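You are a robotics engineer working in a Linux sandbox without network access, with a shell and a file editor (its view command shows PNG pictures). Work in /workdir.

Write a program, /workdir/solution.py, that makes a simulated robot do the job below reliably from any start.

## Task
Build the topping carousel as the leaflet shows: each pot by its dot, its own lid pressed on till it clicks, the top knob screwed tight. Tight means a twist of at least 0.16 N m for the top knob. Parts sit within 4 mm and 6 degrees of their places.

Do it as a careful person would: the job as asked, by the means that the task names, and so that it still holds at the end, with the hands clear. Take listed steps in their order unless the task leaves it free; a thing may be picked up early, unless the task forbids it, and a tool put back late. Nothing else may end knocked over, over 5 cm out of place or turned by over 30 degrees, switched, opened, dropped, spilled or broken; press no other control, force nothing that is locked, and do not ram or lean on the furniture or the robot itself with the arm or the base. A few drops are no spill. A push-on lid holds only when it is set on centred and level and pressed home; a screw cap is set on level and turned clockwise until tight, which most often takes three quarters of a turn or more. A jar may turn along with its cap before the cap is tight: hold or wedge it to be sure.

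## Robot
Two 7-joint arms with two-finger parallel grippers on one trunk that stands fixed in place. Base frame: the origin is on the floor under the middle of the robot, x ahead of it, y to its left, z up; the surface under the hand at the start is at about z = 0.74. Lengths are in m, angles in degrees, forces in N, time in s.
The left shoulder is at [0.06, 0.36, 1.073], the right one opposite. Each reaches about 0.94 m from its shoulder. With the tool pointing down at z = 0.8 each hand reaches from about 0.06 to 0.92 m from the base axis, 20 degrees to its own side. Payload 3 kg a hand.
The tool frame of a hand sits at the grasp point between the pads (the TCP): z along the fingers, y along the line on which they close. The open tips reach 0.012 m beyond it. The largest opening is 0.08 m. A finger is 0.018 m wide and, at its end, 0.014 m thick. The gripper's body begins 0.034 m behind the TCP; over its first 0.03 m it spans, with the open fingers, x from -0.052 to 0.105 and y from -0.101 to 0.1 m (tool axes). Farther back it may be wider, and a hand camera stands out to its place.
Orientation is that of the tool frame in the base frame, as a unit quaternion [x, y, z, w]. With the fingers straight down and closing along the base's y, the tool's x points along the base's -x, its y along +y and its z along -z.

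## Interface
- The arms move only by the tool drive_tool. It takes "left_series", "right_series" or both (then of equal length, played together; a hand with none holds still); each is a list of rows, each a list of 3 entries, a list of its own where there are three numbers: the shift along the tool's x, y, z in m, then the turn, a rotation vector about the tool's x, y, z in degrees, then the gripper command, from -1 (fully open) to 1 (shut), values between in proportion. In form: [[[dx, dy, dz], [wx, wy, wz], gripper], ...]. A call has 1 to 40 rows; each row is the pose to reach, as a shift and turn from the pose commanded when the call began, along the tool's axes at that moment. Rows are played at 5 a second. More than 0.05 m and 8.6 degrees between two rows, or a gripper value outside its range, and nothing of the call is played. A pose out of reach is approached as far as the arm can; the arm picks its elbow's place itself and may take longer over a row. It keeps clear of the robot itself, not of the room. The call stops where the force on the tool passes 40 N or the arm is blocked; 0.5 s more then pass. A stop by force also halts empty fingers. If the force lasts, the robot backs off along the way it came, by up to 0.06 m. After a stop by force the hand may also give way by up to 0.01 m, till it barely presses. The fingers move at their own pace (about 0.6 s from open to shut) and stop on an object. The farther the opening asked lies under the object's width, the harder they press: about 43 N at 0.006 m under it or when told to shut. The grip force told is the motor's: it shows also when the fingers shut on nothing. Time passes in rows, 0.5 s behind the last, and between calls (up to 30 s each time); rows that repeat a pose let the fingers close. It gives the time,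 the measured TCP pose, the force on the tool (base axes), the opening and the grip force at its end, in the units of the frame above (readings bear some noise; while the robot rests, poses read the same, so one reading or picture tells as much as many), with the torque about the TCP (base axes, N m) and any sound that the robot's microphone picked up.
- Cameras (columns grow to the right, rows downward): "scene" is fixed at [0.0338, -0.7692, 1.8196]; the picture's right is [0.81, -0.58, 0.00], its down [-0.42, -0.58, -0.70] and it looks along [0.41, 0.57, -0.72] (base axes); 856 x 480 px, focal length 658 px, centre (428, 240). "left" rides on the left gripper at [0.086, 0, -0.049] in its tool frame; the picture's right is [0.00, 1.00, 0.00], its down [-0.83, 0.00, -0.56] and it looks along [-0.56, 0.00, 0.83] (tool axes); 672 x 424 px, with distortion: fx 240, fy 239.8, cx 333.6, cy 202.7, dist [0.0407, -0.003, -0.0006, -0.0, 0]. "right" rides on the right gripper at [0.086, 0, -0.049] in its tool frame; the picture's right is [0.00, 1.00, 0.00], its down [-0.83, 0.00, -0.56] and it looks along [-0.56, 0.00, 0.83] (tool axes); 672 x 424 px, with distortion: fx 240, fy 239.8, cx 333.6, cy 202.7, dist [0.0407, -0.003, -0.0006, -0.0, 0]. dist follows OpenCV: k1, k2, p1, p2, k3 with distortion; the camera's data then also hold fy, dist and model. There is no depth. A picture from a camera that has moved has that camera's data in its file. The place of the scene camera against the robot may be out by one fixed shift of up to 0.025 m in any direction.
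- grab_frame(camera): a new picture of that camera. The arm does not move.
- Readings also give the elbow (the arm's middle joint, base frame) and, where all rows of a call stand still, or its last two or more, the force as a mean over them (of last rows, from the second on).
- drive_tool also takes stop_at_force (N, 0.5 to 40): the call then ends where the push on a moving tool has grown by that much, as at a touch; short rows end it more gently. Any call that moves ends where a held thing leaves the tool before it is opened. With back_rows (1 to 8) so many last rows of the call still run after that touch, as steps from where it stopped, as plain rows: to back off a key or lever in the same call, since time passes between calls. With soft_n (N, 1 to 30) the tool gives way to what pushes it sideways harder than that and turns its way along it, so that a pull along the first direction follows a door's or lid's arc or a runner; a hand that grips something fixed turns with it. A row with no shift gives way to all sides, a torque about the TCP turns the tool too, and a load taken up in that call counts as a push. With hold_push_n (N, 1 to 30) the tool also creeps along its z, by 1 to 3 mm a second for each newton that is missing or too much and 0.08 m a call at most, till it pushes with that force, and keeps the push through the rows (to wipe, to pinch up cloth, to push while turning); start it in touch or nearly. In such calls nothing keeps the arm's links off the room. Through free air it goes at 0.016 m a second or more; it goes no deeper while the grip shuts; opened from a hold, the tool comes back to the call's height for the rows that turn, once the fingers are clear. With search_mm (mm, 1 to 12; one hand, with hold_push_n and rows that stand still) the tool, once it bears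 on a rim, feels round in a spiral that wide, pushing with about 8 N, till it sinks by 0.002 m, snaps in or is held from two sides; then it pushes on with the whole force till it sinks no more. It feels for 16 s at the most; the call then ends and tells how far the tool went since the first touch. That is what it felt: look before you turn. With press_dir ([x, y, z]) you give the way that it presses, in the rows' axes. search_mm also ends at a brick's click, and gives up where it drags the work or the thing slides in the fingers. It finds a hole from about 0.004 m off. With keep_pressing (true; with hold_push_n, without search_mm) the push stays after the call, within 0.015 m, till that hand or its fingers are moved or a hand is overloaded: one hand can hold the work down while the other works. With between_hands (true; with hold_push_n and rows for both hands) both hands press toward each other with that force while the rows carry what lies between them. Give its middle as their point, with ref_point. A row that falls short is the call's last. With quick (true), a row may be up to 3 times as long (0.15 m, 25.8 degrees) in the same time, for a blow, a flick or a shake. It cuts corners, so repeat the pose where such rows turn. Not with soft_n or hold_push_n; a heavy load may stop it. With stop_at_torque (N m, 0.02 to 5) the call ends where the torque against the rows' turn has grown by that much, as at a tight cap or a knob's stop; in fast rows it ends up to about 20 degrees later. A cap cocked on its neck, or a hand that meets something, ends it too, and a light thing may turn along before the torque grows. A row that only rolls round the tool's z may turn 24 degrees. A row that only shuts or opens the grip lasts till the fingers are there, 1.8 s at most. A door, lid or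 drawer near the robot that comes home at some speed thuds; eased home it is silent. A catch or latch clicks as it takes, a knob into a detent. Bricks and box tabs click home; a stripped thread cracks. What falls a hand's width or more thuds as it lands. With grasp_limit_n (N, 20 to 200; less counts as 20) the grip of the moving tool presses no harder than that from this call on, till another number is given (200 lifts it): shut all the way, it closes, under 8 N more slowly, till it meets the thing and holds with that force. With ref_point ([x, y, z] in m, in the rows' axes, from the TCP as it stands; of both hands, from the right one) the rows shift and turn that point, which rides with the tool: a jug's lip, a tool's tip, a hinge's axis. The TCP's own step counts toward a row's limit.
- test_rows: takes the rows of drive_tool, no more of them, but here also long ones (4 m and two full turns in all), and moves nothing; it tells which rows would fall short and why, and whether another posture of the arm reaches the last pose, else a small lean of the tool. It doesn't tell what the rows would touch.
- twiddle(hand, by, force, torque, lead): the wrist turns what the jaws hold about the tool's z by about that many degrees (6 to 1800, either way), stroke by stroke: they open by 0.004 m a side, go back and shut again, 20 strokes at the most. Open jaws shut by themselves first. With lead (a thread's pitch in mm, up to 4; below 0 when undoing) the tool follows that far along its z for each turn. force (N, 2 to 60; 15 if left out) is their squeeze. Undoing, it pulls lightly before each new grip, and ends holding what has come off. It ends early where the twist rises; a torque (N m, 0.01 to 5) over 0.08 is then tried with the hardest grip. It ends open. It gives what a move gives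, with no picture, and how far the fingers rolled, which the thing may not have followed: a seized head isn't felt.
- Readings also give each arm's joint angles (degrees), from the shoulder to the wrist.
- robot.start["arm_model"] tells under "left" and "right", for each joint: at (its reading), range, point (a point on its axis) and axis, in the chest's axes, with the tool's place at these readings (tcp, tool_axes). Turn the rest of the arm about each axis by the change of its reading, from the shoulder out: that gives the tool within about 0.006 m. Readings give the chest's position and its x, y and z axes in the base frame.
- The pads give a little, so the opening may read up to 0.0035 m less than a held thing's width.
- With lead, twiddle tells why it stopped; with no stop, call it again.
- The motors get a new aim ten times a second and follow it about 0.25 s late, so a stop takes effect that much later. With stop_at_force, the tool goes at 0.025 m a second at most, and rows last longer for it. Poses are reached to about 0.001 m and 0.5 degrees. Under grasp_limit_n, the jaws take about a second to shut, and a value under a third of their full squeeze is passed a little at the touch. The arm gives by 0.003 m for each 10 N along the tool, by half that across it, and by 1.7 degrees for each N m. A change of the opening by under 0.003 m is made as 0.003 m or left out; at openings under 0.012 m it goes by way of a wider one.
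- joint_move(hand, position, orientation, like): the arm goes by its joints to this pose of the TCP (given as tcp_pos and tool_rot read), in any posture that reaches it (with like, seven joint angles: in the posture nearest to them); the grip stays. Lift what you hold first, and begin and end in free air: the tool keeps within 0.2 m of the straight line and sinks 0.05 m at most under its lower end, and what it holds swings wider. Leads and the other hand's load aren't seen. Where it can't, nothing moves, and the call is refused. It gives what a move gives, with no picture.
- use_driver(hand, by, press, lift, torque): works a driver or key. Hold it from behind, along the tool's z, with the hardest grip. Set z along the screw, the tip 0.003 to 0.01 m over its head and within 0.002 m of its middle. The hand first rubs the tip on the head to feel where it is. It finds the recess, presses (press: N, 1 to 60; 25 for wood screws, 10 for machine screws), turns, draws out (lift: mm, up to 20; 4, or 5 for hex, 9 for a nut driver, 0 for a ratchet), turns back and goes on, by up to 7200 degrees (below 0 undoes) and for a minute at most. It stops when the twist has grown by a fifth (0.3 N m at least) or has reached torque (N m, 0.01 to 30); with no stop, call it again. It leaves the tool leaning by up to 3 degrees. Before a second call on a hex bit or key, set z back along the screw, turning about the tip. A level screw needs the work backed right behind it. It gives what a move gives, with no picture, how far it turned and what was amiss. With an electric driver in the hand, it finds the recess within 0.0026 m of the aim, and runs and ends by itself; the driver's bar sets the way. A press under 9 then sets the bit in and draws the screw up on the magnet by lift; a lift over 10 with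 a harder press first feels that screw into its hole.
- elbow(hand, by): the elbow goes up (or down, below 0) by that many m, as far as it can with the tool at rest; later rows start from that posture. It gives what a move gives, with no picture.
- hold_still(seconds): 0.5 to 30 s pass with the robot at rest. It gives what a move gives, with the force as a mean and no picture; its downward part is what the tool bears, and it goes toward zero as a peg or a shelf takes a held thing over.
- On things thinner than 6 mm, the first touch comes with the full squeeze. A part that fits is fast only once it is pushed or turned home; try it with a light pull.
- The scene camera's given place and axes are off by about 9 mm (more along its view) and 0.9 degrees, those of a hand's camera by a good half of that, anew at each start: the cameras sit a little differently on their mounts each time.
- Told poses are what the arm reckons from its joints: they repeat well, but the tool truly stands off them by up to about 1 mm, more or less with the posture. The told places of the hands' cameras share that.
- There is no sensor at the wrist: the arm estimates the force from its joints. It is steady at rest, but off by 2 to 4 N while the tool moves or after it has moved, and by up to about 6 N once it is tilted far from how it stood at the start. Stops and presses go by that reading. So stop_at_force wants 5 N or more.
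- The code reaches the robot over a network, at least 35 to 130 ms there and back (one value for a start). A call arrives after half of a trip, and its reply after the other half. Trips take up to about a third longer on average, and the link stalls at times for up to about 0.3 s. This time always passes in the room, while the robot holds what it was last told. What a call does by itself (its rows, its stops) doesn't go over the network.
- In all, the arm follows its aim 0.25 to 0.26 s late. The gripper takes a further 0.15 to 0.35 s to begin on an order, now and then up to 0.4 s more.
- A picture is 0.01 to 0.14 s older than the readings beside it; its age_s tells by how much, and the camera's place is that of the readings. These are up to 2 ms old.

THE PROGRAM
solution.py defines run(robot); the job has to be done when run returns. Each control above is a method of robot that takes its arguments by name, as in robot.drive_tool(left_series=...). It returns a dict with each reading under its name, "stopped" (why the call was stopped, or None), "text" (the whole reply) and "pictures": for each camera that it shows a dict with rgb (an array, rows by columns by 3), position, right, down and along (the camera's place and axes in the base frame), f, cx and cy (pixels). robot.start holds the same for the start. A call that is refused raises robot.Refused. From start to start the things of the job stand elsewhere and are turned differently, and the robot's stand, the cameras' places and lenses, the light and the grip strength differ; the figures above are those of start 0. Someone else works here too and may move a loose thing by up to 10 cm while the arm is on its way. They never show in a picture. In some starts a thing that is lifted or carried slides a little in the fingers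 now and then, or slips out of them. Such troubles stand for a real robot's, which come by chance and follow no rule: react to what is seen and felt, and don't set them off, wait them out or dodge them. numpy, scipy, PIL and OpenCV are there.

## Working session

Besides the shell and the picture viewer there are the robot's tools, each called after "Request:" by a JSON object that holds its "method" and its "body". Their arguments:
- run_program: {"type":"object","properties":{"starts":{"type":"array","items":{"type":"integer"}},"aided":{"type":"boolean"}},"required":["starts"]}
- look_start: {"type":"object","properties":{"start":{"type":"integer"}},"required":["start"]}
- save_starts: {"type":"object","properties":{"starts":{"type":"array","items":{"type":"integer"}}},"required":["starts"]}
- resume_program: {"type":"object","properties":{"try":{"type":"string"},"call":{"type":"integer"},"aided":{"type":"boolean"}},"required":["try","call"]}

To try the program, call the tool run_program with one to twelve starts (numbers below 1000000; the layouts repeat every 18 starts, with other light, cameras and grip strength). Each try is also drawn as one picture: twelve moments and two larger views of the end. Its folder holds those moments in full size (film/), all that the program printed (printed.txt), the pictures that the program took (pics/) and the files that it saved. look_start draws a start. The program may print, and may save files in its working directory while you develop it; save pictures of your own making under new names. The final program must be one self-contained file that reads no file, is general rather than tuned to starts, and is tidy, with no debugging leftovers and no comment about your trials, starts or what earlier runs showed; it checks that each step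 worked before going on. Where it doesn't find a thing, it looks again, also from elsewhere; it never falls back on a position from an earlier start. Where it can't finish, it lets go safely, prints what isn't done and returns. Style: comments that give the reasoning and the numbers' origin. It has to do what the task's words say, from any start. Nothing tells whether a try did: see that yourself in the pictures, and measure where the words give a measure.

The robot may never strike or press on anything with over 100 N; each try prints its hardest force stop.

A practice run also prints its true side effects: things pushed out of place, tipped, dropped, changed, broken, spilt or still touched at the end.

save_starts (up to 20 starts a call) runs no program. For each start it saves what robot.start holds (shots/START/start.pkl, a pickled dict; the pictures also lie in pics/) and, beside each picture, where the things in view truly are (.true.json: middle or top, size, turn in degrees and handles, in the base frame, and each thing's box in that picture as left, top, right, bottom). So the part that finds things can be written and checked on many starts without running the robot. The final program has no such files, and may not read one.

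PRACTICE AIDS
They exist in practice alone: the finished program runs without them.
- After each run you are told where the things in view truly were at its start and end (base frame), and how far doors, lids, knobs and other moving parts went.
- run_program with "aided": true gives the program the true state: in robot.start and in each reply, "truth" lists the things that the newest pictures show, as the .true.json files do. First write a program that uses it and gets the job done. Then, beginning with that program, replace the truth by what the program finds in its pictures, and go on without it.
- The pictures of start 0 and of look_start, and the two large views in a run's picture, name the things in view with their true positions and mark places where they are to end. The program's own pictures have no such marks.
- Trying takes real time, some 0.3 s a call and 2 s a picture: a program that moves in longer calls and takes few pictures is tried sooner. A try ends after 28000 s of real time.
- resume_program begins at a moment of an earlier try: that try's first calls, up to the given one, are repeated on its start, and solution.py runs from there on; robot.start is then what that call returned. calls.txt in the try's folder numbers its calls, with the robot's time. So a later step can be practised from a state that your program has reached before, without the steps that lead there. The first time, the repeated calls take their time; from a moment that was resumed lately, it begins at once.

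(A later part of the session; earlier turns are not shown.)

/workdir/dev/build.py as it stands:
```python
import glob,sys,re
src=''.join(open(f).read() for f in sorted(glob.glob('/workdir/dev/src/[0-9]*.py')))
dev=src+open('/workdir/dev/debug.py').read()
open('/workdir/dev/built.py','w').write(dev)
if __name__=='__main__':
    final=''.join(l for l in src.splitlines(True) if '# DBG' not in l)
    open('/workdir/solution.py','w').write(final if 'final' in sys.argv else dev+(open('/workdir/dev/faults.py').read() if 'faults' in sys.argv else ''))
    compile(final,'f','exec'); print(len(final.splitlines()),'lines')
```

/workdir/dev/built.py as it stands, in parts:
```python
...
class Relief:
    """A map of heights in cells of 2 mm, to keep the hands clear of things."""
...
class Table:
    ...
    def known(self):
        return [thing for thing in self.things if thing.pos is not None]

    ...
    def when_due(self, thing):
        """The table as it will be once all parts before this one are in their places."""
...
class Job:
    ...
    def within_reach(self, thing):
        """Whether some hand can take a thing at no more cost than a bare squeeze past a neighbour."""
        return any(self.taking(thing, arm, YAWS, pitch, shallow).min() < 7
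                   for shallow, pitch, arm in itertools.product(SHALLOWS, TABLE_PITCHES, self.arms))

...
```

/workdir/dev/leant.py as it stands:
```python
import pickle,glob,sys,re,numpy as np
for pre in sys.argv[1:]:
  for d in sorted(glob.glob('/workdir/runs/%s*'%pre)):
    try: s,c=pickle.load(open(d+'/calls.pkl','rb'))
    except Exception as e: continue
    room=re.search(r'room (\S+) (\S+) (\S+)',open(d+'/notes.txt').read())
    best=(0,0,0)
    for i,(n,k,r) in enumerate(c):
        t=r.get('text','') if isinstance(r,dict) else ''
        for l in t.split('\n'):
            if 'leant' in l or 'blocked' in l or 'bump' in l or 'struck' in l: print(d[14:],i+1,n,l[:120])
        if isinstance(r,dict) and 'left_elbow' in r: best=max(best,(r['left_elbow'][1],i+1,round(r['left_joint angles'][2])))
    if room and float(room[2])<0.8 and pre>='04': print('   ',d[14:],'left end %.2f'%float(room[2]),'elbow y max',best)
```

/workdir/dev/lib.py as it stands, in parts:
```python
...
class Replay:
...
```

```bash
cd /workdir; sed -n 262,468p dev/src/60_job.py
```

```text
    # ------------------------------------------------------------------------ choosing a grip

    def costs(self, arm, tcps, yaws, pitch, width, skip, hover=HOVER):
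        """For each yaw, how awkward it is to come down to a pose (infinite: impossible)."""
        poses = np.c_[tcps + np.zeros((len(yaws), 3)), yaws, np.full(len(yaws), pitch)]
        strain, gaps = self.table.judge(arm, poses, width + CLEARANCE, skip)
        strain += arm.chain.solve(poses[:, :3] + hover * UP, yaws, tool_rotation(yaws, pitch))[0]
        return 0.75 * strain + np.where(gaps > 0, 6 * ramp(gaps, BERTH, 0) ** 2, np.inf)

    def taking(self, thing, arm, yaws, pitch, shallow):
        """The costs of taking a thing. Grips like those that have failed on it cost more."""
        shyness = sum(ramp(abs(yaws - grip.yaw), 50, 0) for grip in self.tried[thing.name]
                      if (grip.arm, grip.pitch) == (arm, pitch))
        return (self.costs(arm, thing.grip_point(yaws, pitch, shallow), yaws, pitch, thing.width, [thing])
                + shyness + 2 * shallow)

    def best_grip(self, thing, goal, pitches, shallows=(0,), turn=(0, YAW_STEP), hover=HOVER, skip=()):
        """The best way to take a thing and set it down at goal with one hand, if there is any."""
        yaws, foot = YAWS, self.table["foot"]
        end_yaws = yaws + wrap(turn[0], YAW_STEP)
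        turns = end_yaws - yaws[:, None]
        turning = np.where(abs(wrap(turns - turn[0], turn[1])) < 1, abs(turns) / 400, np.inf)
        # Round the spindle, the camera should face the middle: it then sees the whole turntable.
        if 0.03 < apart(foot.pos, goal) < 0.1:
            turning += 0.7 * (1 - np.cos(np.radians(end_yaws - bearing(foot.pos - goal))))
        least, best = np.inf, None
        for shallow, (rank, pitch), arm in itertools.product(shallows, enumerate(pitches), self.arms):
            if 2 * shallow + 0.7 * rank > least:
                continue
            taking = self.taking(thing, arm, yaws, pitch, shallow)
            if np.isinf(taking).all():
                continue
            tcps = thing.put(goal, np.eye(3)).grip_point(end_yaws, pitch, shallow)
            setting = self.costs(arm, tcps, end_yaws, pitch, thing.width, [thing, *skip], hover)
            total = taking[:, None] + setting + turning + 0.7 * rank + 0.3 * arm.parked
            if total.min() < least:
                first, last = np.unravel_index(total.argmin(), total.shape)
                least, best = total.min(), Grip(arm, yaws[first], pitch, shallow, end_yaws[last])
        note("grip", thing.name, best and (round(float(least), 2), best.arm.side, *np.round(best[1:], 1).tolist()))  # DBG
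        return best

    def release_height(self, thing):
        """The lowest that a part's underside gets while it is held."""
        seat = self.table.seat(thing)[1]
        if thing.kind in ("ring", "turntable"):
            return max(seat[2], SPINDLE_TIP - SPINDLE_ROOM - thing.shape.grip[0] - dip(-40))
        return seat[2]

    def hover_height(self, thing):
        """The height of a part's underside from which the camera sees its seat below it."""
        return self.table.seat(thing)[2] + (0.025 if thing.kind in STACK else 0.035)

    def grip_to_seat(self, thing):
        guide, seat, _ = self.table.seat(thing)
        goal = at_height(seat, self.release_height(thing))
        skip = [self.table["foot"]] if thing.kind in STACK else [guide] if thing.kind == "lid" else []
        return self.best_grip(thing, goal, PITCHES[thing.kind], turn=self.table.turn_due(thing),
                              hover=self.hover_height(thing) - goal[2], skip=skip)

    def landing(self, arm, thing, load, yaw, pitch, spots):
        """The first spot where the hand can set a load down at this pitch, and the yaw for it."""
        yaws = yaw + np.arange(-180, 181, YAW_STEP)
        for spot in spots:
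            tcp = spot + (stand_off(load, pitch) + 0.003) * UP
            cost = self.costs(arm, tcp, yaws, pitch, thing.width, [thing])
            if cost.min() < 5:
                return spot, yaws[np.argmin(cost + abs(yaws - yaw) / 200)]
        return None

    def move_aside(self, thing, away_from=()):
        """Set a thing on a free spot: away from some places, or else one from which it can go
        to its seat."""
        if not self.best_grip(thing, thing.pos, TABLE_PITCHES, SHALLOWS):
            return False
        middle = thing.pos[1] if away_from else (thing.pos[1] + self.table["foot"].pos[1]) / 2
        for spot in self.table.free_spots(thing, (0.45, middle), away_from):
            if away_from or self.grip_to_seat(thing.put(spot, thing.rot)):
                if grip := self.best_grip(thing, spot, TABLE_PITCHES, SHALLOWS):
                    self.pick(thing, grip)
                    self.set_down(grip.arm, spot, grip.end_yaw, grip.pitch)
                    return True
        return False

    def stand_up(self, thing, away_from=()):
        """Grip a fallen or leaning thing across its axis and turn it upright by pitching the hand.

        The hand pitches through 90 degrees at the most, so a thing that lies on its head
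        goes onto its side first; one that is hemmed in is first moved as it lies.
        """
        axis, options = thing.rot[:, 2], []
        yaws = wrap(bearing(axis), YAW_STEP) + YAWS
        yaws = np.array([yaw for yaw in yaws if abs(axis @ heading(yaw + 90)) < 0.2])
        # A thing rights itself from well within the lean at which it would topple.
        play = 0.6 * np.degrees(np.arctan2(thing.shape.sole, thing.shape.height / 2))
        pitches = LEAN_RANGE[1], 10, -5, -20, -32, -45
        for arm, pitch, shallow in itertools.product(self.arms, pitches, SHALLOWS):
            for yaw, cost in zip(yaws, self.taking(thing, arm, yaws, pitch, shallow)):
                lean = np.degrees(np.arctan2(axis @ heading(yaw), axis[2]))
                cost += 15 * abs(axis @ heading(yaw + 90))
                for aim in (0, -90, 90, 180):
                    wanted = pitch + wrap(lean - aim)
                    miss = abs(wanted - np.clip(wanted, *LEAN_RANGE))
                    if np.isfinite(cost) and miss < (12 if aim else play):
                        options.append((cost + abs(aim) / 15 + miss / 10 + abs(wanted) / 100,
                                        Grip(arm, yaw, pitch, shallow, None), np.clip(wanted, *LEAN_RANGE)))
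        spots = self.table.free_spots(thing, (0.5, thing.pos[1]), away_from)
        for _, grip, end_pitch in sorted(options, key=lambda entry: entry[0])[:12]:
            tcp = thing.grip_point(grip.yaw, grip.pitch, grip.shallow)
            load = (thing.to_base(thing.shape.skin) - tcp) @ tool_rotation(grip.yaw, grip.pitch)
            if landing := self.landing(grip.arm, thing, load, grip.yaw, end_pitch, spots):
                note("stand up", thing.name, grip.arm.side, grip[1:], end_pitch, landing, _)  # DBG
                self.pick(thing, grip)
                self.set_down(grip.arm, *landing, end_pitch)
                return True
        return False

    def pull_out(self, thing):
        """Draw a thing from under the turntable and set it on a free spot.

        The hand comes down outside the rim, and leans so that its open fingers can slide in
        below it. It drags the thing no farther than it must, as that would shove a tray along.
        """
        table, options = self.table, []
        out = heading(bearing(thing.pos - table["turntable"].pos))
        across = abs(wrap(YAWS - bearing(out), 180)) < 12
        least = 0.002 * sum(table.overhung(thing.put(thing.pos + pull * out, thing.rot))
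                            for pull in np.arange(0.002, OUTSIDE, 0.002))
        wide, shut = OPEN - CLEARANCE, thing.width - CLEARANCE
        for arm, pitch, shallow in itertools.product(self.arms, (22, -20, -35, -48), SHALLOWS):
            tcps = thing.grip_point(YAWS, pitch, shallow)
            points = arm.body(np.c_[tcps, YAWS, np.full(len(YAWS), pitch)], OPEN)[1]
            cost = (self.costs(arm, tcps + OUTSIDE * out, YAWS, pitch, wide, [thing]) + 2 * shallow
                    + self.costs(arm, tcps, YAWS, pitch, wide, [thing, table["turntable"]]))
            cost[~across | table.meets_turntable(points).any(1)] = np.inf
            if np.isinf(cost).all():
                continue
            for pull in least + np.array([0.006, 0.014, 0.022]):
                total = cost + 200 * pull + self.costs(arm, tcps + pull * out, YAWS, pitch, shut, [thing])
                best = total.argmin()
                if np.isfinite(total[best]):
                    options.append((total[best], arm, tcps[best], YAWS[best], pitch, pull))
        if not options:
            return False
        _, arm, tcp, yaw, pitch, pull = min(options, key=lambda entry: entry[0])
        note("pull", thing.name, _, arm.side, yaw, pitch, least, pull)  # DBG
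        outside, drawn = tcp + OUTSIDE * out, tcp + pull * out + 0.002 * UP
        thing.doubted, self.came_from = True, []
        self.take_turn(arm)
        self.travel(arm, outside + HOVER * UP, yaw, pitch, OPEN)
        if arm.feel_along(outside, tcp):
            arm.move(opening=0, rest=3)
            if abs(arm.width - thing.width) < 0.006:
                arm.take(thing)
                if arm.feel_along(drawn, drawn + 0.05 * UP, force=10):
                    self.put_back(arm)
                    return True
                arm.feel_along(at_height(arm.aim, drawn[2]))
                arm.held = None
            arm.move(opening=OPEN, rest=3)
        arm.move(outside, step=0.01)
        arm.rise(HOVER)
        return True

    def make_room(self, thing):
        """Move the loose neighbour that most likely keeps the hands from a thing or its seat."""
        places = thing.pos, self.table.seat(thing)[1]
        near = [(min(apart(other.pos, place) for place in places) - other.top + TABLE_Z, other)
                for other in self.table.known() if not other.done and other is not thing]
        for gap, other in sorted(near, key=lambda entry: entry[0]):
            if gap < 0.1 and (self.stand_up if other.tilt > 8 else self.move_aside)(other, places):
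                return
        thing.doubted = True
        raise Trouble("no hand could get at it")

    def within_reach(self, thing):
        """Whether some hand can take a thing at no more cost than a bare squeeze past a neighbour."""
        return any(self.taking(thing, arm, YAWS, pitch, shallow).min() < 7
                   for shallow, pitch, arm in itertools.product(SHALLOWS, TABLE_PITCHES, self.arms))

    def fetch_early(self):
        """Move a part that the growing carousel would cut off from both hands, if there is one."""
        for thing in self.table.known():
            if not thing.done and thing.plumb and len(self.tried[thing.name]) < 2:
                later = copy.copy(self)
                later.table = self.table.when_due(thing)
                if not later.within_reach(thing) and self.within_reach(thing):
                    note("fetch early", thing.name)  # DBG
                    return self.move_aside(thing, [thing.pos, self.table["foot"].pos])
        return False

    def advance(self, thing):
        """Take a part one step nearer to its seat: upright, then within one hand's reach, then home."""
        for other in self.table.known():
            self.table.rest(other)
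        if thing.kind in ("turntable", "spacer") and self.fetch_early():
            return
        if self.table.overhung(thing) and self.pull_out(thing):
            return
        if thing.tilt > 8:
            if not self.stand_up(thing):
                self.make_room(thing)
        elif grip := self.grip_to_seat(thing):
            self.pick(thing, grip)
            self.place(thing, grip)
            self.inspect(thing, grip.arm)
        elif not self.move_aside(thing):
            self.make_room(thing)
```

Request:
{"method": "run_program", "body": {"starts": [111,104,105,106,107,108]}}

```text
start 111: the program ran to its end; ended at 1029 s after 355 calls; force stops 0; side effects: none; picture: runs/051_start111/film.png
truly, at the start (base frame, m): marble foot middle [0.622, 0.141, 0.829], turned -159.0 degrees; bearing ring middle [0.546, 0.661, 0.746], turned -24.0 degrees; turntable middle [0.606, 0.408, 0.764], turned -90.0 degrees; salsa pot middle [0.603, -0.144, 0.765], turned -90.0 degrees; sour cream pot middle [0.685, -0.046, 0.765], turned -27.0 degrees; guacamole pot middle [0.405, -0.107, 0.761], turned 116.0 degrees; cheese dip pot middle [0.685, -0.144, 0.765], turned -90.0 degrees; pickled onion pot middle [0.595, -0.053, 0.765], turned -107.0 degrees; sweet corn pot middle [0.521, -0.144, 0.765], turned -90.0 degrees; spacer column middle [0.397, 0.276, 0.77], turned 85.0 degrees; bottle tier middle [0.773, 0.39, 0.759], turned -90.0 degrees; red sauce bottle middle [0.779, -0.328, 0.789], turned -128.0 degrees; green sauce bottle middle [0.89, 0.042, 0.785], turned -79.0 degrees; red lid middle [0.521, -0.308, 0.751], turned -90.0 degrees; white lid middle [0.603, -0.226, 0.751], turned -90.0 degrees; green lid middle [0.685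, -0.308, 0.751], turned -90.0 degrees
truly, at the end (base frame, m): marble foot middle [0.622, 0.14, 0.829], turned -159.0 degrees; turntable middle [0.622, 0.141, 0.796], turned -91.0 degrees; salsa pot middle [0.62, 0.055, 0.802], turned -90.0 degrees; cheese dip pot middle [0.623, 0.227, 0.802], turned -132.0 degrees; sweet corn pot middle [0.547, 0.099, 0.802], turned -31.0 degrees; spacer column middle [0.622, 0.14, 0.846], turned 85.0 degrees; bottle tier middle [0.622, 0.14, 0.89], turned -92.0 degrees; red sauce bottle middle [0.623, 0.195, 0.925], turned -127.0 degrees; green sauce bottle middle [0.621, 0.086, 0.925], turned -48.0 degrees; red lid middle [0.62, 0.055, 0.82], turned -110.0 degrees; white lid middle [0.696, 0.097, 0.82], turned -88.0 degrees; green lid middle [0.698, 0.183, 0.82], turned -18.0 degrees; orange lid middle [0.623, 0.227, 0.82], turned -49.0 degrees; purple lid middle [0.549, 0.185, 0.82], turned -87.0 degrees; yellow lid middle [0.547, 0.099, 0.82], turned -97.0 degrees; top knob middle [0.622, 0.14, 0.921], turned -38.0 degrees
white pot: something has been moved
The carousel is built.

start 104: the program ran to its end; ended at 979 s after 343 calls; force stops 0; side effects: none; picture: runs/051_start104/film.png
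truly, at the start (base frame, m): marble foot middle [0.613, 0.236, 0.829], turned 166.0 degrees; bearing ring middle [0.572, 0.791, 0.746], turned -99.0 degrees; turntable middle [0.606, 0.508, 0.764], turned -90.0 degrees; salsa pot middle [0.603, -0.044, 0.765], turned -90.0 degrees; sour cream pot middle [0.752, 0.032, 0.765], turned -86.0 degrees; guacamole pot middle [0.521, 0.038, 0.765], turned -90.0 degrees; cheese dip pot middle [0.685, -0.044, 0.765], turned -90.0 degrees; pickled onion pot middle [0.603, 0.038, 0.765], turned -90.0 degrees; sweet corn pot middle [0.521, -0.044, 0.765], turned -90.0 degrees; spacer column middle [0.403, 0.654, 0.77], turned -84.0 degrees; bottle tier middle [0.773, 0.49, 0.759], turned -90.0 degrees; red sauce bottle middle [0.876, 0.216, 0.785], turned -106.0 degrees; green sauce bottle middle [0.849, 0.013, 0.785], turned 129.0 degrees; red lid middle [0.51, -0.216, 0.751], turned 78.0 degrees; white lid middle [0.603, -0.126, 0.751], turned -90.0 degrees; green lid middle [0.761, -0.318, 0.747], turned 31.0 degrees
truly, at the end (base frame, m): turntable middle [0.613, 0.236, 0.796], turned -93.0 degrees; sour cream pot middle [0.686, 0.189, 0.802], turned -110.0 degrees; guacamole pot middle [0.69, 0.275, 0.802], turned -94.0 degrees; pickled onion pot middle [0.541, 0.283, 0.802], turned -95.0 degrees; sweet corn pot middle [0.537, 0.197, 0.802], turned -35.0 degrees; bottle tier middle [0.614, 0.236, 0.89], turned -93.0 degrees; red sauce bottle middle [0.616, 0.29, 0.925], turned 124.0 degrees; green sauce bottle middle [0.611, 0.182, 0.925], turned 178.0 degrees; red lid middle [0.609, 0.15, 0.82], turned 107.0 degrees; white lid middle [0.686, 0.189, 0.82], turned -90.0 degrees; green lid middle [0.69, 0.275,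 0.82], turned 31.0 degrees; orange lid middle [0.618, 0.322, 0.82], turned -31.0 degrees; purple lid middle [0.541, 0.283, 0.82], turned -92.0 degrees; yellow lid middle [0.537, 0.197, 0.82], turned -114.0 degrees; top knob middle [0.613, 0.236, 0.921], turned 11.0 degrees
The carousel is built.

start 105: the program ran to its end; ended at 1025 s after 353 calls; force stops 0; side effects: none; picture: runs/051_start105/film.png
truly, at the start (base frame, m): marble foot middle [0.667, 0.175, 0.829], turned -95.0 degrees; bearing ring middle [0.815, 0.575, 0.75], turned -95.0 degrees; turntable middle [0.644, 0.45, 0.764], turned -95.0 degrees; salsa pot middle [0.653, -0.094, 0.765], turned -90.0 degrees; sour cream pot middle [0.805, -0.016, 0.765], turned -5.0 degrees; guacamole pot middle [0.571, -0.012, 0.765], turned -90.0 degrees; cheese dip pot middle [0.735, -0.094, 0.765], turned -90.0 degrees; pickled onion pot middle [0.653, -0.012, 0.765], turned -90.0 degrees; sweet corn pot middle [0.571, -0.094, 0.765], turned -90.0 degrees; spacer column middle [0.609, 0.744, 0.77], turned -32.0 degrees; bottle tier middle [0.809, 0.417, 0.759], turned -95.0 degrees; red sauce bottle middle [0.827, 0.107, 0.785], turned 145.0 degrees; green sauce bottle middle [0.43, -0.04, 0.785], turned -117.0 degrees; red lid middle [0.393, -0.18, 0.747], turned -145.0 degrees; white lid middle [0.653, -0.176, 0.751], turned -90.0 degrees; green lid middle [0.734, -0.267, 0.751], turned -87.0 degrees
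truly, at the end (base frame, m): turntable middle [0.667, 0.175, 0.796], turned -101.0 degrees; salsa pot middle [0.651, 0.089, 0.802], turned -95.0 degrees; sour cream pot middle [0.733, 0.119, 0.802], turned 0.0 degrees; guacamole pot middle [0.749, 0.204, 0.802], turned -95.0 degrees; pickled onion pot middle [0.601, 0.231, 0.802], turned -95.0 degrees; sweet corn pot middle [0.586, 0.146, 0.802], turned -46.0 degrees; bottle tier middle [0.667, 0.175, 0.89], turned -100.0 degrees; red sauce bottle middle [0.676, 0.228, 0.925], turned 145.0 degrees; green sauce bottle middle [0.658, 0.122, 0.925], turned -87.0 degrees; red lid middle [0.651, 0.089, 0.82], turned -105.0 degrees; white lid middle [0.733, 0.119, 0.82], turned -19.0 degrees; green lid middle [0.749, 0.204, 0.82], turned -116.0 degrees; orange lid middle [0.682, 0.26, 0.82], turned -40.0 degrees; purple lid middle [0.601, 0.231, 0.82], turned -140.0 degrees; yellow lid middle [0.586, 0.146, 0.82], turned -25.0 degrees; top knob middle [0.667, 0.175, 0.921], turned 107.0 degrees
purple lid: something has been moved
The carousel is built.

start 106: the program ran to its end; ended at 1227 s after 429 calls; force stops 0; side effects: none; picture: runs/051_start106/film.png
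truly, at the start (base frame, m): marble foot middle [0.6, 0.233, 0.829], turned -4.0 degrees; bearing ring middle [0.778, 0.66, 0.75], turned -28.0 degrees; turntable middle [0.606, 0.508, 0.764], turned -90.0 degrees; salsa pot middle [0.603, -0.044, 0.765], turned -90.0 degrees; sour cream pot middle [0.685, 0.038, 0.765], turned -90.0 degrees; guacamole pot middle [0.404, 0.064, 0.761], turned 96.0 degrees; cheese dip pot middle [0.685, -0.044, 0.765], turned -90.0 degrees; pickled onion pot middle [0.611, 0.03, 0.765], turned 84.0 degrees; sweet corn pot middle [0.521, -0.044, 0.765], turned -90.0 degrees; spacer column middle [0.442, 0.766, 0.77], turned 29.0 degrees; bottle tier middle [0.773, 0.49, 0.759], turned -90.0 degrees; red sauce bottle middle [0.748, 0.146, 0.785], turned 89.0 degrees; green sauce bottle middle [0.902, 0.099, 0.785], turned -31.0 degrees; red lid middle [0.516, -0.335, 0.747], turned 36.0 degrees; white lid middle [0.603, -0.126, 0.751], turned -90.0 degrees; green lid middle [0.639, -0.317, 0.747], turned 29.0 degrees
truly, at the end (base frame, m): turntable middle [0.599, 0.233, 0.796], turned -91.0 degrees; sour cream pot middle [0.674, 0.19, 0.802], turned -91.0 degrees; guacamole pot middle [0.675, 0.276, 0.802], turned 96.0 degrees; pickled onion pot middle [0.526, 0.278, 0.802], turned 114.0 degrees; sweet corn pot middle [0.524, 0.192, 0.802], turned -31.0 degrees; bottle tier middle [0.6, 0.234, 0.89], turned -91.0 degrees; red sauce bottle middle [0.6, 0.289, 0.925], turned 89.0 degrees; green sauce bottle middle [0.599, 0.178, 0.925], turned 24.0 degrees; red lid middle [0.598, 0.147, 0.82], turned 36.0 degrees; white lid middle [0.674, 0.19, 0.82], turned -88.0 degrees; green lid middle [0.675, 0.276, 0.82], turned 34.0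 degrees; orange lid middle [0.6, 0.32, 0.82], turned -39.0 degrees; purple lid middle [0.526, 0.278, 0.82], turned -89.0 degrees; yellow lid middle [0.524, 0.192, 0.82], turned 163.0 degrees; top knob middle [0.6, 0.233, 0.921], turned 106.0 degrees
ring: it slipped out of the fingers
ring: it slipped out of the fingers
purple pot: it slipped out of the fingers
green bottle: it slipped out of the fingers
The carousel is built.

start 107: the program ran to its end; ended at 1021 s after 347 calls; force stops 0; side effects: none; picture: runs/051_start107/film.png
truly, at the start (base frame, m): marble foot middle [0.67, 0.288, 0.829], turned -76.0 degrees; bearing ring middle [0.816, 0.698, 0.75], turned -90.0 degrees; turntable middle [0.656, 0.558, 0.764], turned -90.0 degrees; salsa pot middle [0.653, 0.006, 0.765], turned -90.0 degrees; sour cream pot middle [0.735, 0.088, 0.765], turned -90.0 degrees; guacamole pot middle [0.571, 0.088, 0.765], turned -90.0 degrees; cheese dip pot middle [0.735, 0.006, 0.765], turned -90.0 degrees; pickled onion pot middle [0.653, 0.088, 0.765], turned -90.0 degrees; sweet corn pot middle [0.571, 0.006, 0.765], turned -90.0 degrees; spacer column middle [0.485, 0.477, 0.77], turned 123.0 degrees; bottle tier middle [0.823, 0.54, 0.759], turned -90.0 degrees; red sauce bottle middle [0.876, 0.171, 0.785], turned 123.0 degrees; green sauce bottle middle [0.604, -0.29, 0.785], turned 55.0 degrees; red lid middle [0.456, -0.224, 0.747], turned -27.0 degrees; white lid middle [0.653, -0.076, 0.751], turned -90.0 degrees; green lid middle [0.896, -0.204, 0.747], turned 71.0 degrees
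truly, at the end (base frame, m): turntable middle [0.67, 0.288, 0.796], turned -94.0 degrees; salsa pot middle [0.663, 0.203, 0.802], turned -103.0 degrees; sour cream pot middle [0.741, 0.24, 0.802], turned -93.0 degrees; guacamole pot middle [0.749, 0.326, 0.802], turned -93.0 degrees; cheese dip pot middle [0.677, 0.374, 0.802], turned -63.0 degrees; pickled onion pot middle [0.599, 0.337, 0.802], turned -94.0 degrees; sweet corn pot middle [0.593, 0.25, 0.802], turned -95.0 degrees; spacer column middle [0.671, 0.288, 0.846], turned 123.0 degrees; bottle tier middle [0.671, 0.288, 0.89], turned -94.0 degrees; red sauce bottle middle [0.675, 0.343, 0.925], turned 13.0 degrees; green sauce bottle middle [0.666, 0.233, 0.925], turned 145.0 degrees; red lid middle [0.663, 0.203, 0.82], turned 22.0 degrees; white lid middle [0.741, 0.24, 0.82], turned -89.0 degrees; green lid middle [0.749, 0.326, 0.82], turned 132.0 degrees; orange lid middle [0.677, 0.374, 0.82], turned -40.0 degrees; purple lid middle [0.599, 0.337, 0.82], turned -81.0 degrees
The carousel is built.

start 108: the program ran to its end; ended at 960 s after 337 calls; force stops 0; side effects: none; picture: runs/051_start108/film.png
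truly, at the start (base frame, m): marble foot middle [0.622, 0.129, 0.829], turned 70.0 degrees; bearing ring middle [0.766, 0.548, 0.75], turned -90.0 degrees; turntable middle [0.606, 0.408, 0.764], turned -90.0 degrees; salsa pot middle [0.603, -0.144, 0.765], turned -90.0 degrees; sour cream pot middle [0.747, -0.064, 0.765], turned 23.0 degrees; guacamole pot middle [0.521, -0.062, 0.765], turned -90.0 degrees; cheese dip pot middle [0.685, -0.144, 0.765], turned -90.0 degrees; pickled onion pot middle [0.602, -0.049, 0.765], turned 31.0 degrees; sweet corn pot middle [0.521, -0.144, 0.765], turned -90.0 degrees; bottle tier middle [0.773, 0.39, 0.759], turned -90.0 degrees; red sauce bottle middle [0.833, 0.039, 0.785], turned -138.0 degrees; green sauce bottle middle [0.934, -0.163, 0.785], turned -77.0 degrees; red lid middle [0.589, -0.446, 0.747], turned -128.0 degrees; white lid middle [0.603, -0.226, 0.751], turned -90.0 degrees; green lid middle [0.738, -0.401, 0.747], turned -67.0 degrees; orange lid middle [0.521, -0.226, 0.751], turned -90.0 degrees
truly, at the end (base frame, m): marble foot middle [0.622, 0.129, 0.829], turned 70.0 degrees; turntable middle [0.622, 0.13, 0.796], turned -92.0 degrees; sour cream pot middle [0.695, 0.084, 0.802], turned 21.0 degrees; guacamole pot middle [0.698, 0.17, 0.802], turned -92.0 degrees; pickled onion pot middle [0.549, 0.175, 0.802], turned 109.0 degrees; sweet corn pot middle [0.546, 0.09, 0.802], turned -32.0 degrees; bottle tier middle [0.622, 0.13, 0.89], turned -93.0 degrees; red sauce bottle middle [0.625, 0.185, 0.925], turned -158.0 degrees; green sauce bottle middle [0.62, 0.075, 0.925], turned -7.0 degrees; white lid middle [0.695, 0.084, 0.82], turned -89.0 degrees; green lid middle [0.698, 0.17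, 0.82], turned -4.0 degrees; orange lid middle [0.625, 0.216, 0.82], turned -39.0 degrees; purple lid middle [0.549, 0.175, 0.82], turned -89.0 degrees; yellow lid middle [0.546, 0.09, 0.82], turned -112.0 degrees; top knob middle [0.622, 0.129, 0.921], turned -82.0 degrees
The carousel is built.
```

```bash
cd /workdir; grep -H "fetch early" runs/051_*/notes.txt; for d in runs/051_*; do echo $d; grep -c "=====" $d/notes.txt; grep -n "TROUBLE\|stand up\|pull" $d/notes.txt | cut -c1-200; done; python3 dev/leant.py 051
```

```text
runs/051_start104
21
runs/051_start105
22
480:170  404.7 TROUBLE purple lid something has been moved
runs/051_start106
30
293: 56  157.1 TROUBLE ring it slipped out of the fingers
345: 65  174.5 stand up ring left (np.float64(-97.61882693860198), -20, 0, None) -6.944 (array([0.4 , 0.3 , 0.74]), np.float64(-97.61882693860198)) 0.218
355: 72  195.9 TROUBLE ring it slipped out of the fingers
487:136  357.5 TROUBLE purple pot it slipped out of the fingers
936:391 1125.8 TROUBLE green bottle it slipped out of the fingers
runs/051_start107
21
runs/051_start108
20
runs/051_start111
22
407:128  317.0 TROUBLE white pot something has been moved
    051_start108 left end 0.78 elbow y max (0.5441, 291, 19)
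    051_start111 left end 0.77 elbow y max (0.523, 308, 14)
```

View /workdir/runs/051_start106/film.png

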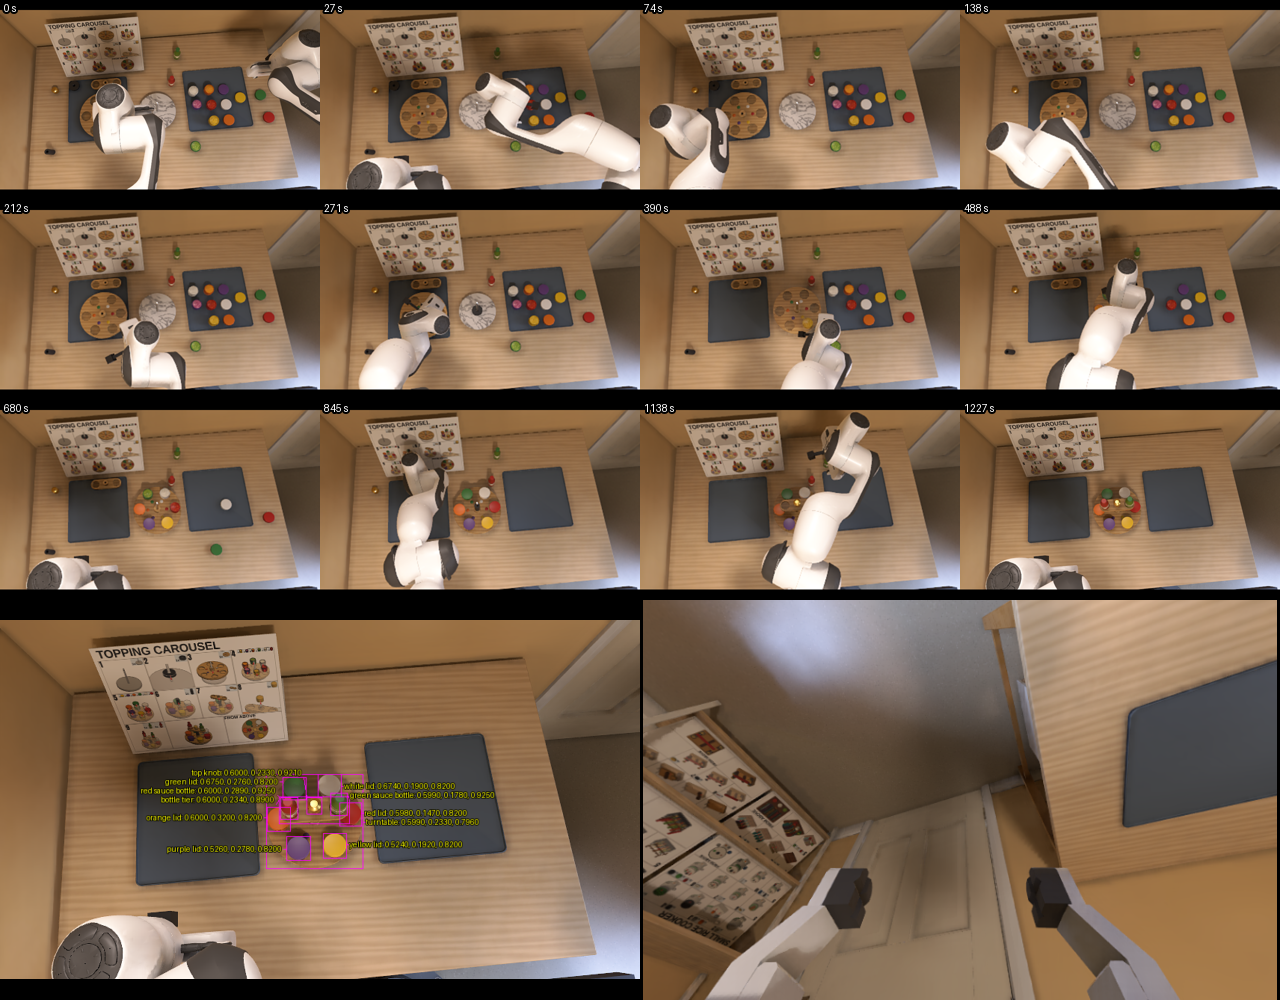

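```bash
cd /workdir; cat dev/debug.py; cat dev/g6.py; cat dev/lib.py; ls runs/*start111*; cat dev/faults.py | head -80
```

```text
# ---- development only
import time as _time, pickle as _pickle, re as _re
_NOTES, _CALLS, _T, _LIVE = [], [], [0.0], []
def note(*a):
    if isinstance(a[0], Arm):
        arm, r, goal, opt = a
        extra = [l for l in r['text'].split('\n') if not _re.match(r'(time_s|left_|right_|chest|head|stops so far|\w+ joints allow)', l)]
        a = ('    mv', arm.side[0], 'goal', goal[:3].round(4), '%.0f/%.0f' % tuple(goal[3:]), 'err', ((arm.tcp - goal[:3]) * 1000).round(1), 'F', arm.force, 'w', arm.width, 'j', np.round(arm.joints).astype(int), ' '.join(f'{k[:9]}={v}' for k, v in opt.items() if k != 'press_dir'), '|'.join(extra).replace("the force on the tool changed by as much as was asked; the commanded pose now lies on the row's line, as far along as the tool got", 'touch')[:300])
    with np.printoptions(precision=4, suppress=True, linewidth=300):
        _NOTES.append('%3d %6.1f ' % (len(_CALLS), _T[0]) + ' '.join('%.4g' % x if isinstance(x, float) else str(x) for x in a))
class _Recorder:
    def __init__(s, robot):
        s.robot, s.start, s.Refused = robot, robot.start, robot.Refused
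    def __getattr__(s, name):
        def call(**kw):
            r = getattr(s.robot, name)(**kw)
            _T[0] = r.get('time_s', _T[0])
            _CALLS.append((name, kw, {k: ({c: {a: b for a, b in p.items() if a != 'rgb'} for c, p in v.items()} if k == 'pictures' else v) for k, v in r.items()}))
            return r
        return call
_run = run
def run(robot):
    t0 = _time.process_time()
    _LIVE[:] = [1] * (type(robot).__name__ != 'Replay')
    try:
        return _run(_Recorder(robot))
    finally:
        note('cpu', _time.process_time() - t0)
        if type(robot).__name__ != 'Replay':
            open('notes.txt', 'w').write('\n'.join(_NOTES) + '\n')
            _pickle.dump((robot.start, _CALLS), open('calls.pkl', 'wb'))
_survey = Job.survey
def _survey_dump(self):
    _survey(self)
    if type(getattr(self.arms[0].robot, 'robot', self.arms[0].robot)).__name__ != 'Replay':
        _pickle.dump(([(t.pos, t.rot) for t in self.table.things], {k: (v.heights if isinstance(v, Relief) else v) for k, v in self.table.__dict__.items() if k != 'things'}), open('table.pkl', 'wb'))
Job.survey = _survey_dump
_view_init = View.__init__
def _view_numbered(s, picture, camera, width):
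    _view_init(s, picture, camera, width); s.call = len(_CALLS) - 1
View.__init__ = _view_numbered
_search_fallen = Table.search_fallen
def _search_kept(s, views, thing, *a):
    import gzip, os
    st = dict(call=len(_CALLS), name=thing.name, things=[(t.pos, t.rot, t.done) for t in s.things],
              table={k: (v.heights.astype(np.float32) if isinstance(v, Relief) else v) for k, v in s.__dict__.items() if k != 'things'},
              views=[(v.call, dict(v.camera.__dict__), v.width) for v in views])
    res = _search_fallen(s, views, thing, *a)
    st['old'] = (thing.pos, thing.rot)
    if _LIVE:
        _pickle.dump(st, gzip.open('ep_%03d.pkl' % len(_CALLS), 'wb'))
    return res
Table.search_fallen = _search_kept
from bench import *
import bench,copy,time
f=files([sys.argv[1]])[0]; st,tb,views,tr=load(f); th=tb[st['name']]; th.pos,th.rot=st['old']
R=Replay(os.path.dirname(f)); job=Job(R)
print(th.pos,tb['foot'].pos)
for dx,dy in ((0,0),(0.03,0),(0.03,-0.03),(0.03,0.03),(0.05,0.04),(0,0.06)):
  row=[]
  for upto in ('ring','yellow pot','spacer','tier','knob','green bottle'):
    t=copy.copy(tb); t.things=[copy.copy(x) for x in tb.things]; job.table=t
    for n in ORDER[ORDER.index(upto):-2]: t[n].pos=None
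    b=t[th.name]; b.pos=b.pos+[dx,dy,0]
    best=min((float(job.taking(b,arm,YAWS,p,s).min()),arm.side[0],p,s) for arm in job.arms for p in (0,20,30,42) for s in (0,0.7,1))
    row.append('%s %.1f %s%d/%.1f'%(upto,*best))
  print(dx,dy,' | '.join(row))
import glob,pickle,json,time,sys,os
sys.path.insert(0,'/workdir/dev')
import build
from built import *
import built
from geo import tile
np.set_printoptions(precision=4,suppress=True,linewidth=170)
def lview(l,cam): return View(l['pic'],cam,l['w'])
def show(v,things,others=(),scale=3,pad=25,full=False,gain=1.0):
    P=[t.outline(v,others)[0] for t in things]; P=np.vstack(P); H,W=v.image.shape[:2]
    uv=v.project(P) if len(P) else np.array([[0,0],[W,H]])
    lo=np.clip(uv.min(0)-pad,0,[W-10,H-10]).astype(int); hi=np.clip(uv.max(0)+pad,10,[W,H]).astype(int)
    if full: lo=np.array([0,0]); hi=np.array([W,H])
    im=np.clip(v.image*gain*(0.6+0.4*v.free[...,None]),0,255).astype(np.uint8)
    im=cv2.resize(im[lo[1]:hi[1],lo[0]:hi[0],::-1],None,fx=scale,fy=scale,interpolation=cv2.INTER_CUBIC)
    for q in (uv-lo+0.5)*scale-0.5: cv2.circle(im,(int(round(q[0])),int(round(q[1]))),1,(255,255,0),-1)
    return im[::-1,::-1].copy()
NAMES={'marble foot':'foot','bearing ring':'ring','turntable':'turntable','salsa pot':'red pot','sour cream pot':'white pot','guacamole pot':'green pot','cheese dip pot':'orange pot','pickled onion pot':'purple pot','sweet corn pot':'yellow pot','spacer column':'spacer','bottle tier':'tier','red sauce bottle':'red bottle','green sauce bottle':'green bottle'}
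def truth(lst): return {NAMES.get(t['name'],t['name']):np.array([t['centre'][0],t['centre'][1],t['foot_top_z'][0]]) for t in lst}

class End(Exception): pass
class Replay:
    replay=True
    class Refused(Exception): pass
    def __init__(s,d):
        s.d=d; s.start,s.calls=pickle.load(open(d+'/calls.pkl','rb')); s.i=0
        s.files=[f for f in sorted(glob.glob(d+'/pics/*.png'),key=lambda f:int(os.path.basename(f).split('_')[0])) if int(os.path.basename(f).split('_')[0])>0]
        s.pic={i:f for i,f in zip([i for i,c in enumerate(s.calls) if c[0]=='grab_frame'],s.files)}
    def picture(s,i):
        c=s.calls[i][1]['camera']; return dict(s.calls[i][2]['pictures'][c],rgb=cv2.imread(s.pic[i])[:,:,::-1].copy())
    def __getattr__(s,name):
        def call(**kw):
            if s.i>=len(s.calls) or s.calls[s.i][0]!=name: raise End(f'{s.i} {name}')
            r=dict(s.calls[s.i][2])
            if name=='grab_frame': r['pictures']={kw['camera']:s.picture(s.i)}
            s.i+=1; return r
        return call
# A stand-in that follows the rows exactly, to check the control flow without the simulator.
class Ideal:
    replay=True
    class Refused(Exception): pass
    def __init__(s,n):
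        s.start=pickle.load(open(f'/workdir/shots/{n}/start.pkl','rb')); s.state=dict(s.start)

def spy(d, calls, what=None):
    """Replay a run and draw the fits made at these call numbers."""
    R=Replay(d); built._NOTES.clear(); built._CALLS.clear(); shots=[]
    orig=built.evidence
    def ev(views,thing,others=()):
        r=orig(views,thing,others)
        if R.i in calls and sys._getframe(1).f_code.co_name in ('confirm','seen_in_hand') and (what is None or what in thing.name):
            im=show(views[0],[thing],others,scale=2 if thing.kind not in('turntable','foot') else 1,pad=18)
            cv2.putText(im,f'{R.i} {thing.name} {r[0]:.2f}',(2,12),0,0.45,(255,255,255),1); shots.append(im)
        if R.i>max(calls): raise End
        return r
    built.evidence=ev
    try: built.run(R)
    except End as e: print('end',e)
    finally: built.evidence=orig
    return shots
runs/050_start111:
calls.pkl
calls.txt
ep_342.pkl
film
film.png
notes.txt
pics
printed.txt
solution.py
table.pkl

runs/051_start111:
calls.pkl
calls.txt
ep_137.pkl
film
film.png
notes.txt
pics
printed.txt
solution.py
table.pkl

# ---- development only: tuck some parts under the turntable, and drag fallen ones
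_advance = Job.advance
_TUCK = {}
def _advance_tuck(self, thing):
    table = self.table
    if thing.name in _TUCK:
        r = _TUCK.pop(thing.name); foot = table['foot'].pos
        for az in (180, 200, 160, 220, 140, 0):
            way = heading(az); spot = foot + 0.175 * way
            if table.room(thing, spot) > 0.033 and table.level(spot) < 0.741 and (grip := self.best_grip(thing, spot, TABLE_PITCHES, SHALLOWS)):
                self.pick(thing, grip); self.set_down(grip.arm, spot, grip.end_yaw, grip.pitch)
                arm = grip.arm; yaw = az - 180
                self.travel(arm, at_height(spot + 0.06 * way, 0.80), yaw, 20, 0)
                arm.move(at_height(spot + 0.06 * way, 0.7575), step=0.005, rest=1)
                arm.move(at_height(foot + (r + thing.shape.radius + 0.013) * way, 0.7575), step=0.003, stop_at_force=10)
                arm.move(arm.aim + 0.03 * way, step=0.01); arm.rise(0.1)
                note('TUCKED', thing.name); thing.doubted = True
                return
    _advance(self, thing)
Job.advance = _advance_tuck
_build = Job.build
def _build_tuck(self):
    _TUCK.update({'yellow lid': 0.136, 'orange lid': 0.128, 'white lid': 0.142, 'knob': 0.128})
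    _build(self)
Job.build = _build_tuck
```

```bash
cd /workdir/dev; cat > fe.py <<'EOF'
from lib import *
import copy,time
def load(d):
    R=Replay(d); job=Job(R)
    ps,attrs=pickle.load(open(d+'/table.pkl','rb'))
    for t,(p,r) in zip(job.table.things,ps): t.pos,t.rot=p,r
    for k,v in attrs.items(): setattr(job.table,k,Relief(v) if isinstance(v,np.ndarray) and v.ndim==2 else v)
    return job
def check(job):
    out=[]
    for thing in job.table.known():
        if not thing.done and thing.plumb:
            later=copy.copy(job); later.table=job.table.when_due(thing)
            a=later.within_reach(thing)
            if not a: out.append((thing.name,'now',job.within_reach(thing)))
    return out
if __name__=='__main__':
    for d in sorted(glob.glob('/workdir/runs/%s*'%sys.argv[1])):
        if not os.path.exists(d+'/table.pkl'): continue
        job=load(d)
        if any(t.pos is None for t in job.table.things): print(d,'missing'); continue
        t0=time.process_time(); print(os.path.basename(d),check(job),'%.1fs'%(time.process_time()-t0),flush=True)
EOF
python3 fe.py 050; python3 fe.py 04[679]; grep -n "foot" ../runs/050_start111/notes.txt | head -8 | cut -c1-200
```

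```text
050_start102 [] 3.4s
050_start103 [] 2.0s
050_start111 [('green bottle', 'now', True)] 5.1s
050_start112 [] 2.5s
050_start120 [] 3.2s
050_start130 [] 3.4s
046_start84 [] 2.7s
046_start86 [] 3.1s
046_start87 [] 2.9s
046_start88 [] 3.8s
046_start89 [] 2.0s
046_start90 [] 2.7s
047_start91 [] 2.5s
047_start92 [] 2.5s
047_start93 [] 2.1s
047_start94 [] 2.9s
047_start95 [] 2.2s
/workdir/runs/047_start96 missing
049_start100 [] 2.0s
049_start101 [] 1.8s
049_start94 [] 2.1s
049_start97 [] 3.7s
049_start98 [] 2.4s
049_start99 [] 2.8s
13: 11   19.7   trial foot [0.629 0.14  0.74 ] e 0.59 c 0.98
14: 11   19.7   trial foot [0.626 0.144 0.74 ] e 0.55 c 0.98
15: 11   19.7   trial foot [0.634 0.135 0.74 ] e 0.45 c 0.98
16: 11   19.7   trial foot [0.627 0.126 0.74 ] e 0.47 c 0.98
17: 11   19.7   trial foot [0.62  0.142 0.74 ] e 0.47 c 0.98
18: 11   19.7   trial foot [0.619 0.13  0.74 ] e 0.44 c 0.98
19: 11   19.7   trial foot [0.598 0.134 0.74 ] e 0.12 c 0.77
20: 11   19.7   trial foot [ 0.284 -0.507  0.74 ] e 0.05 c 0.67
```

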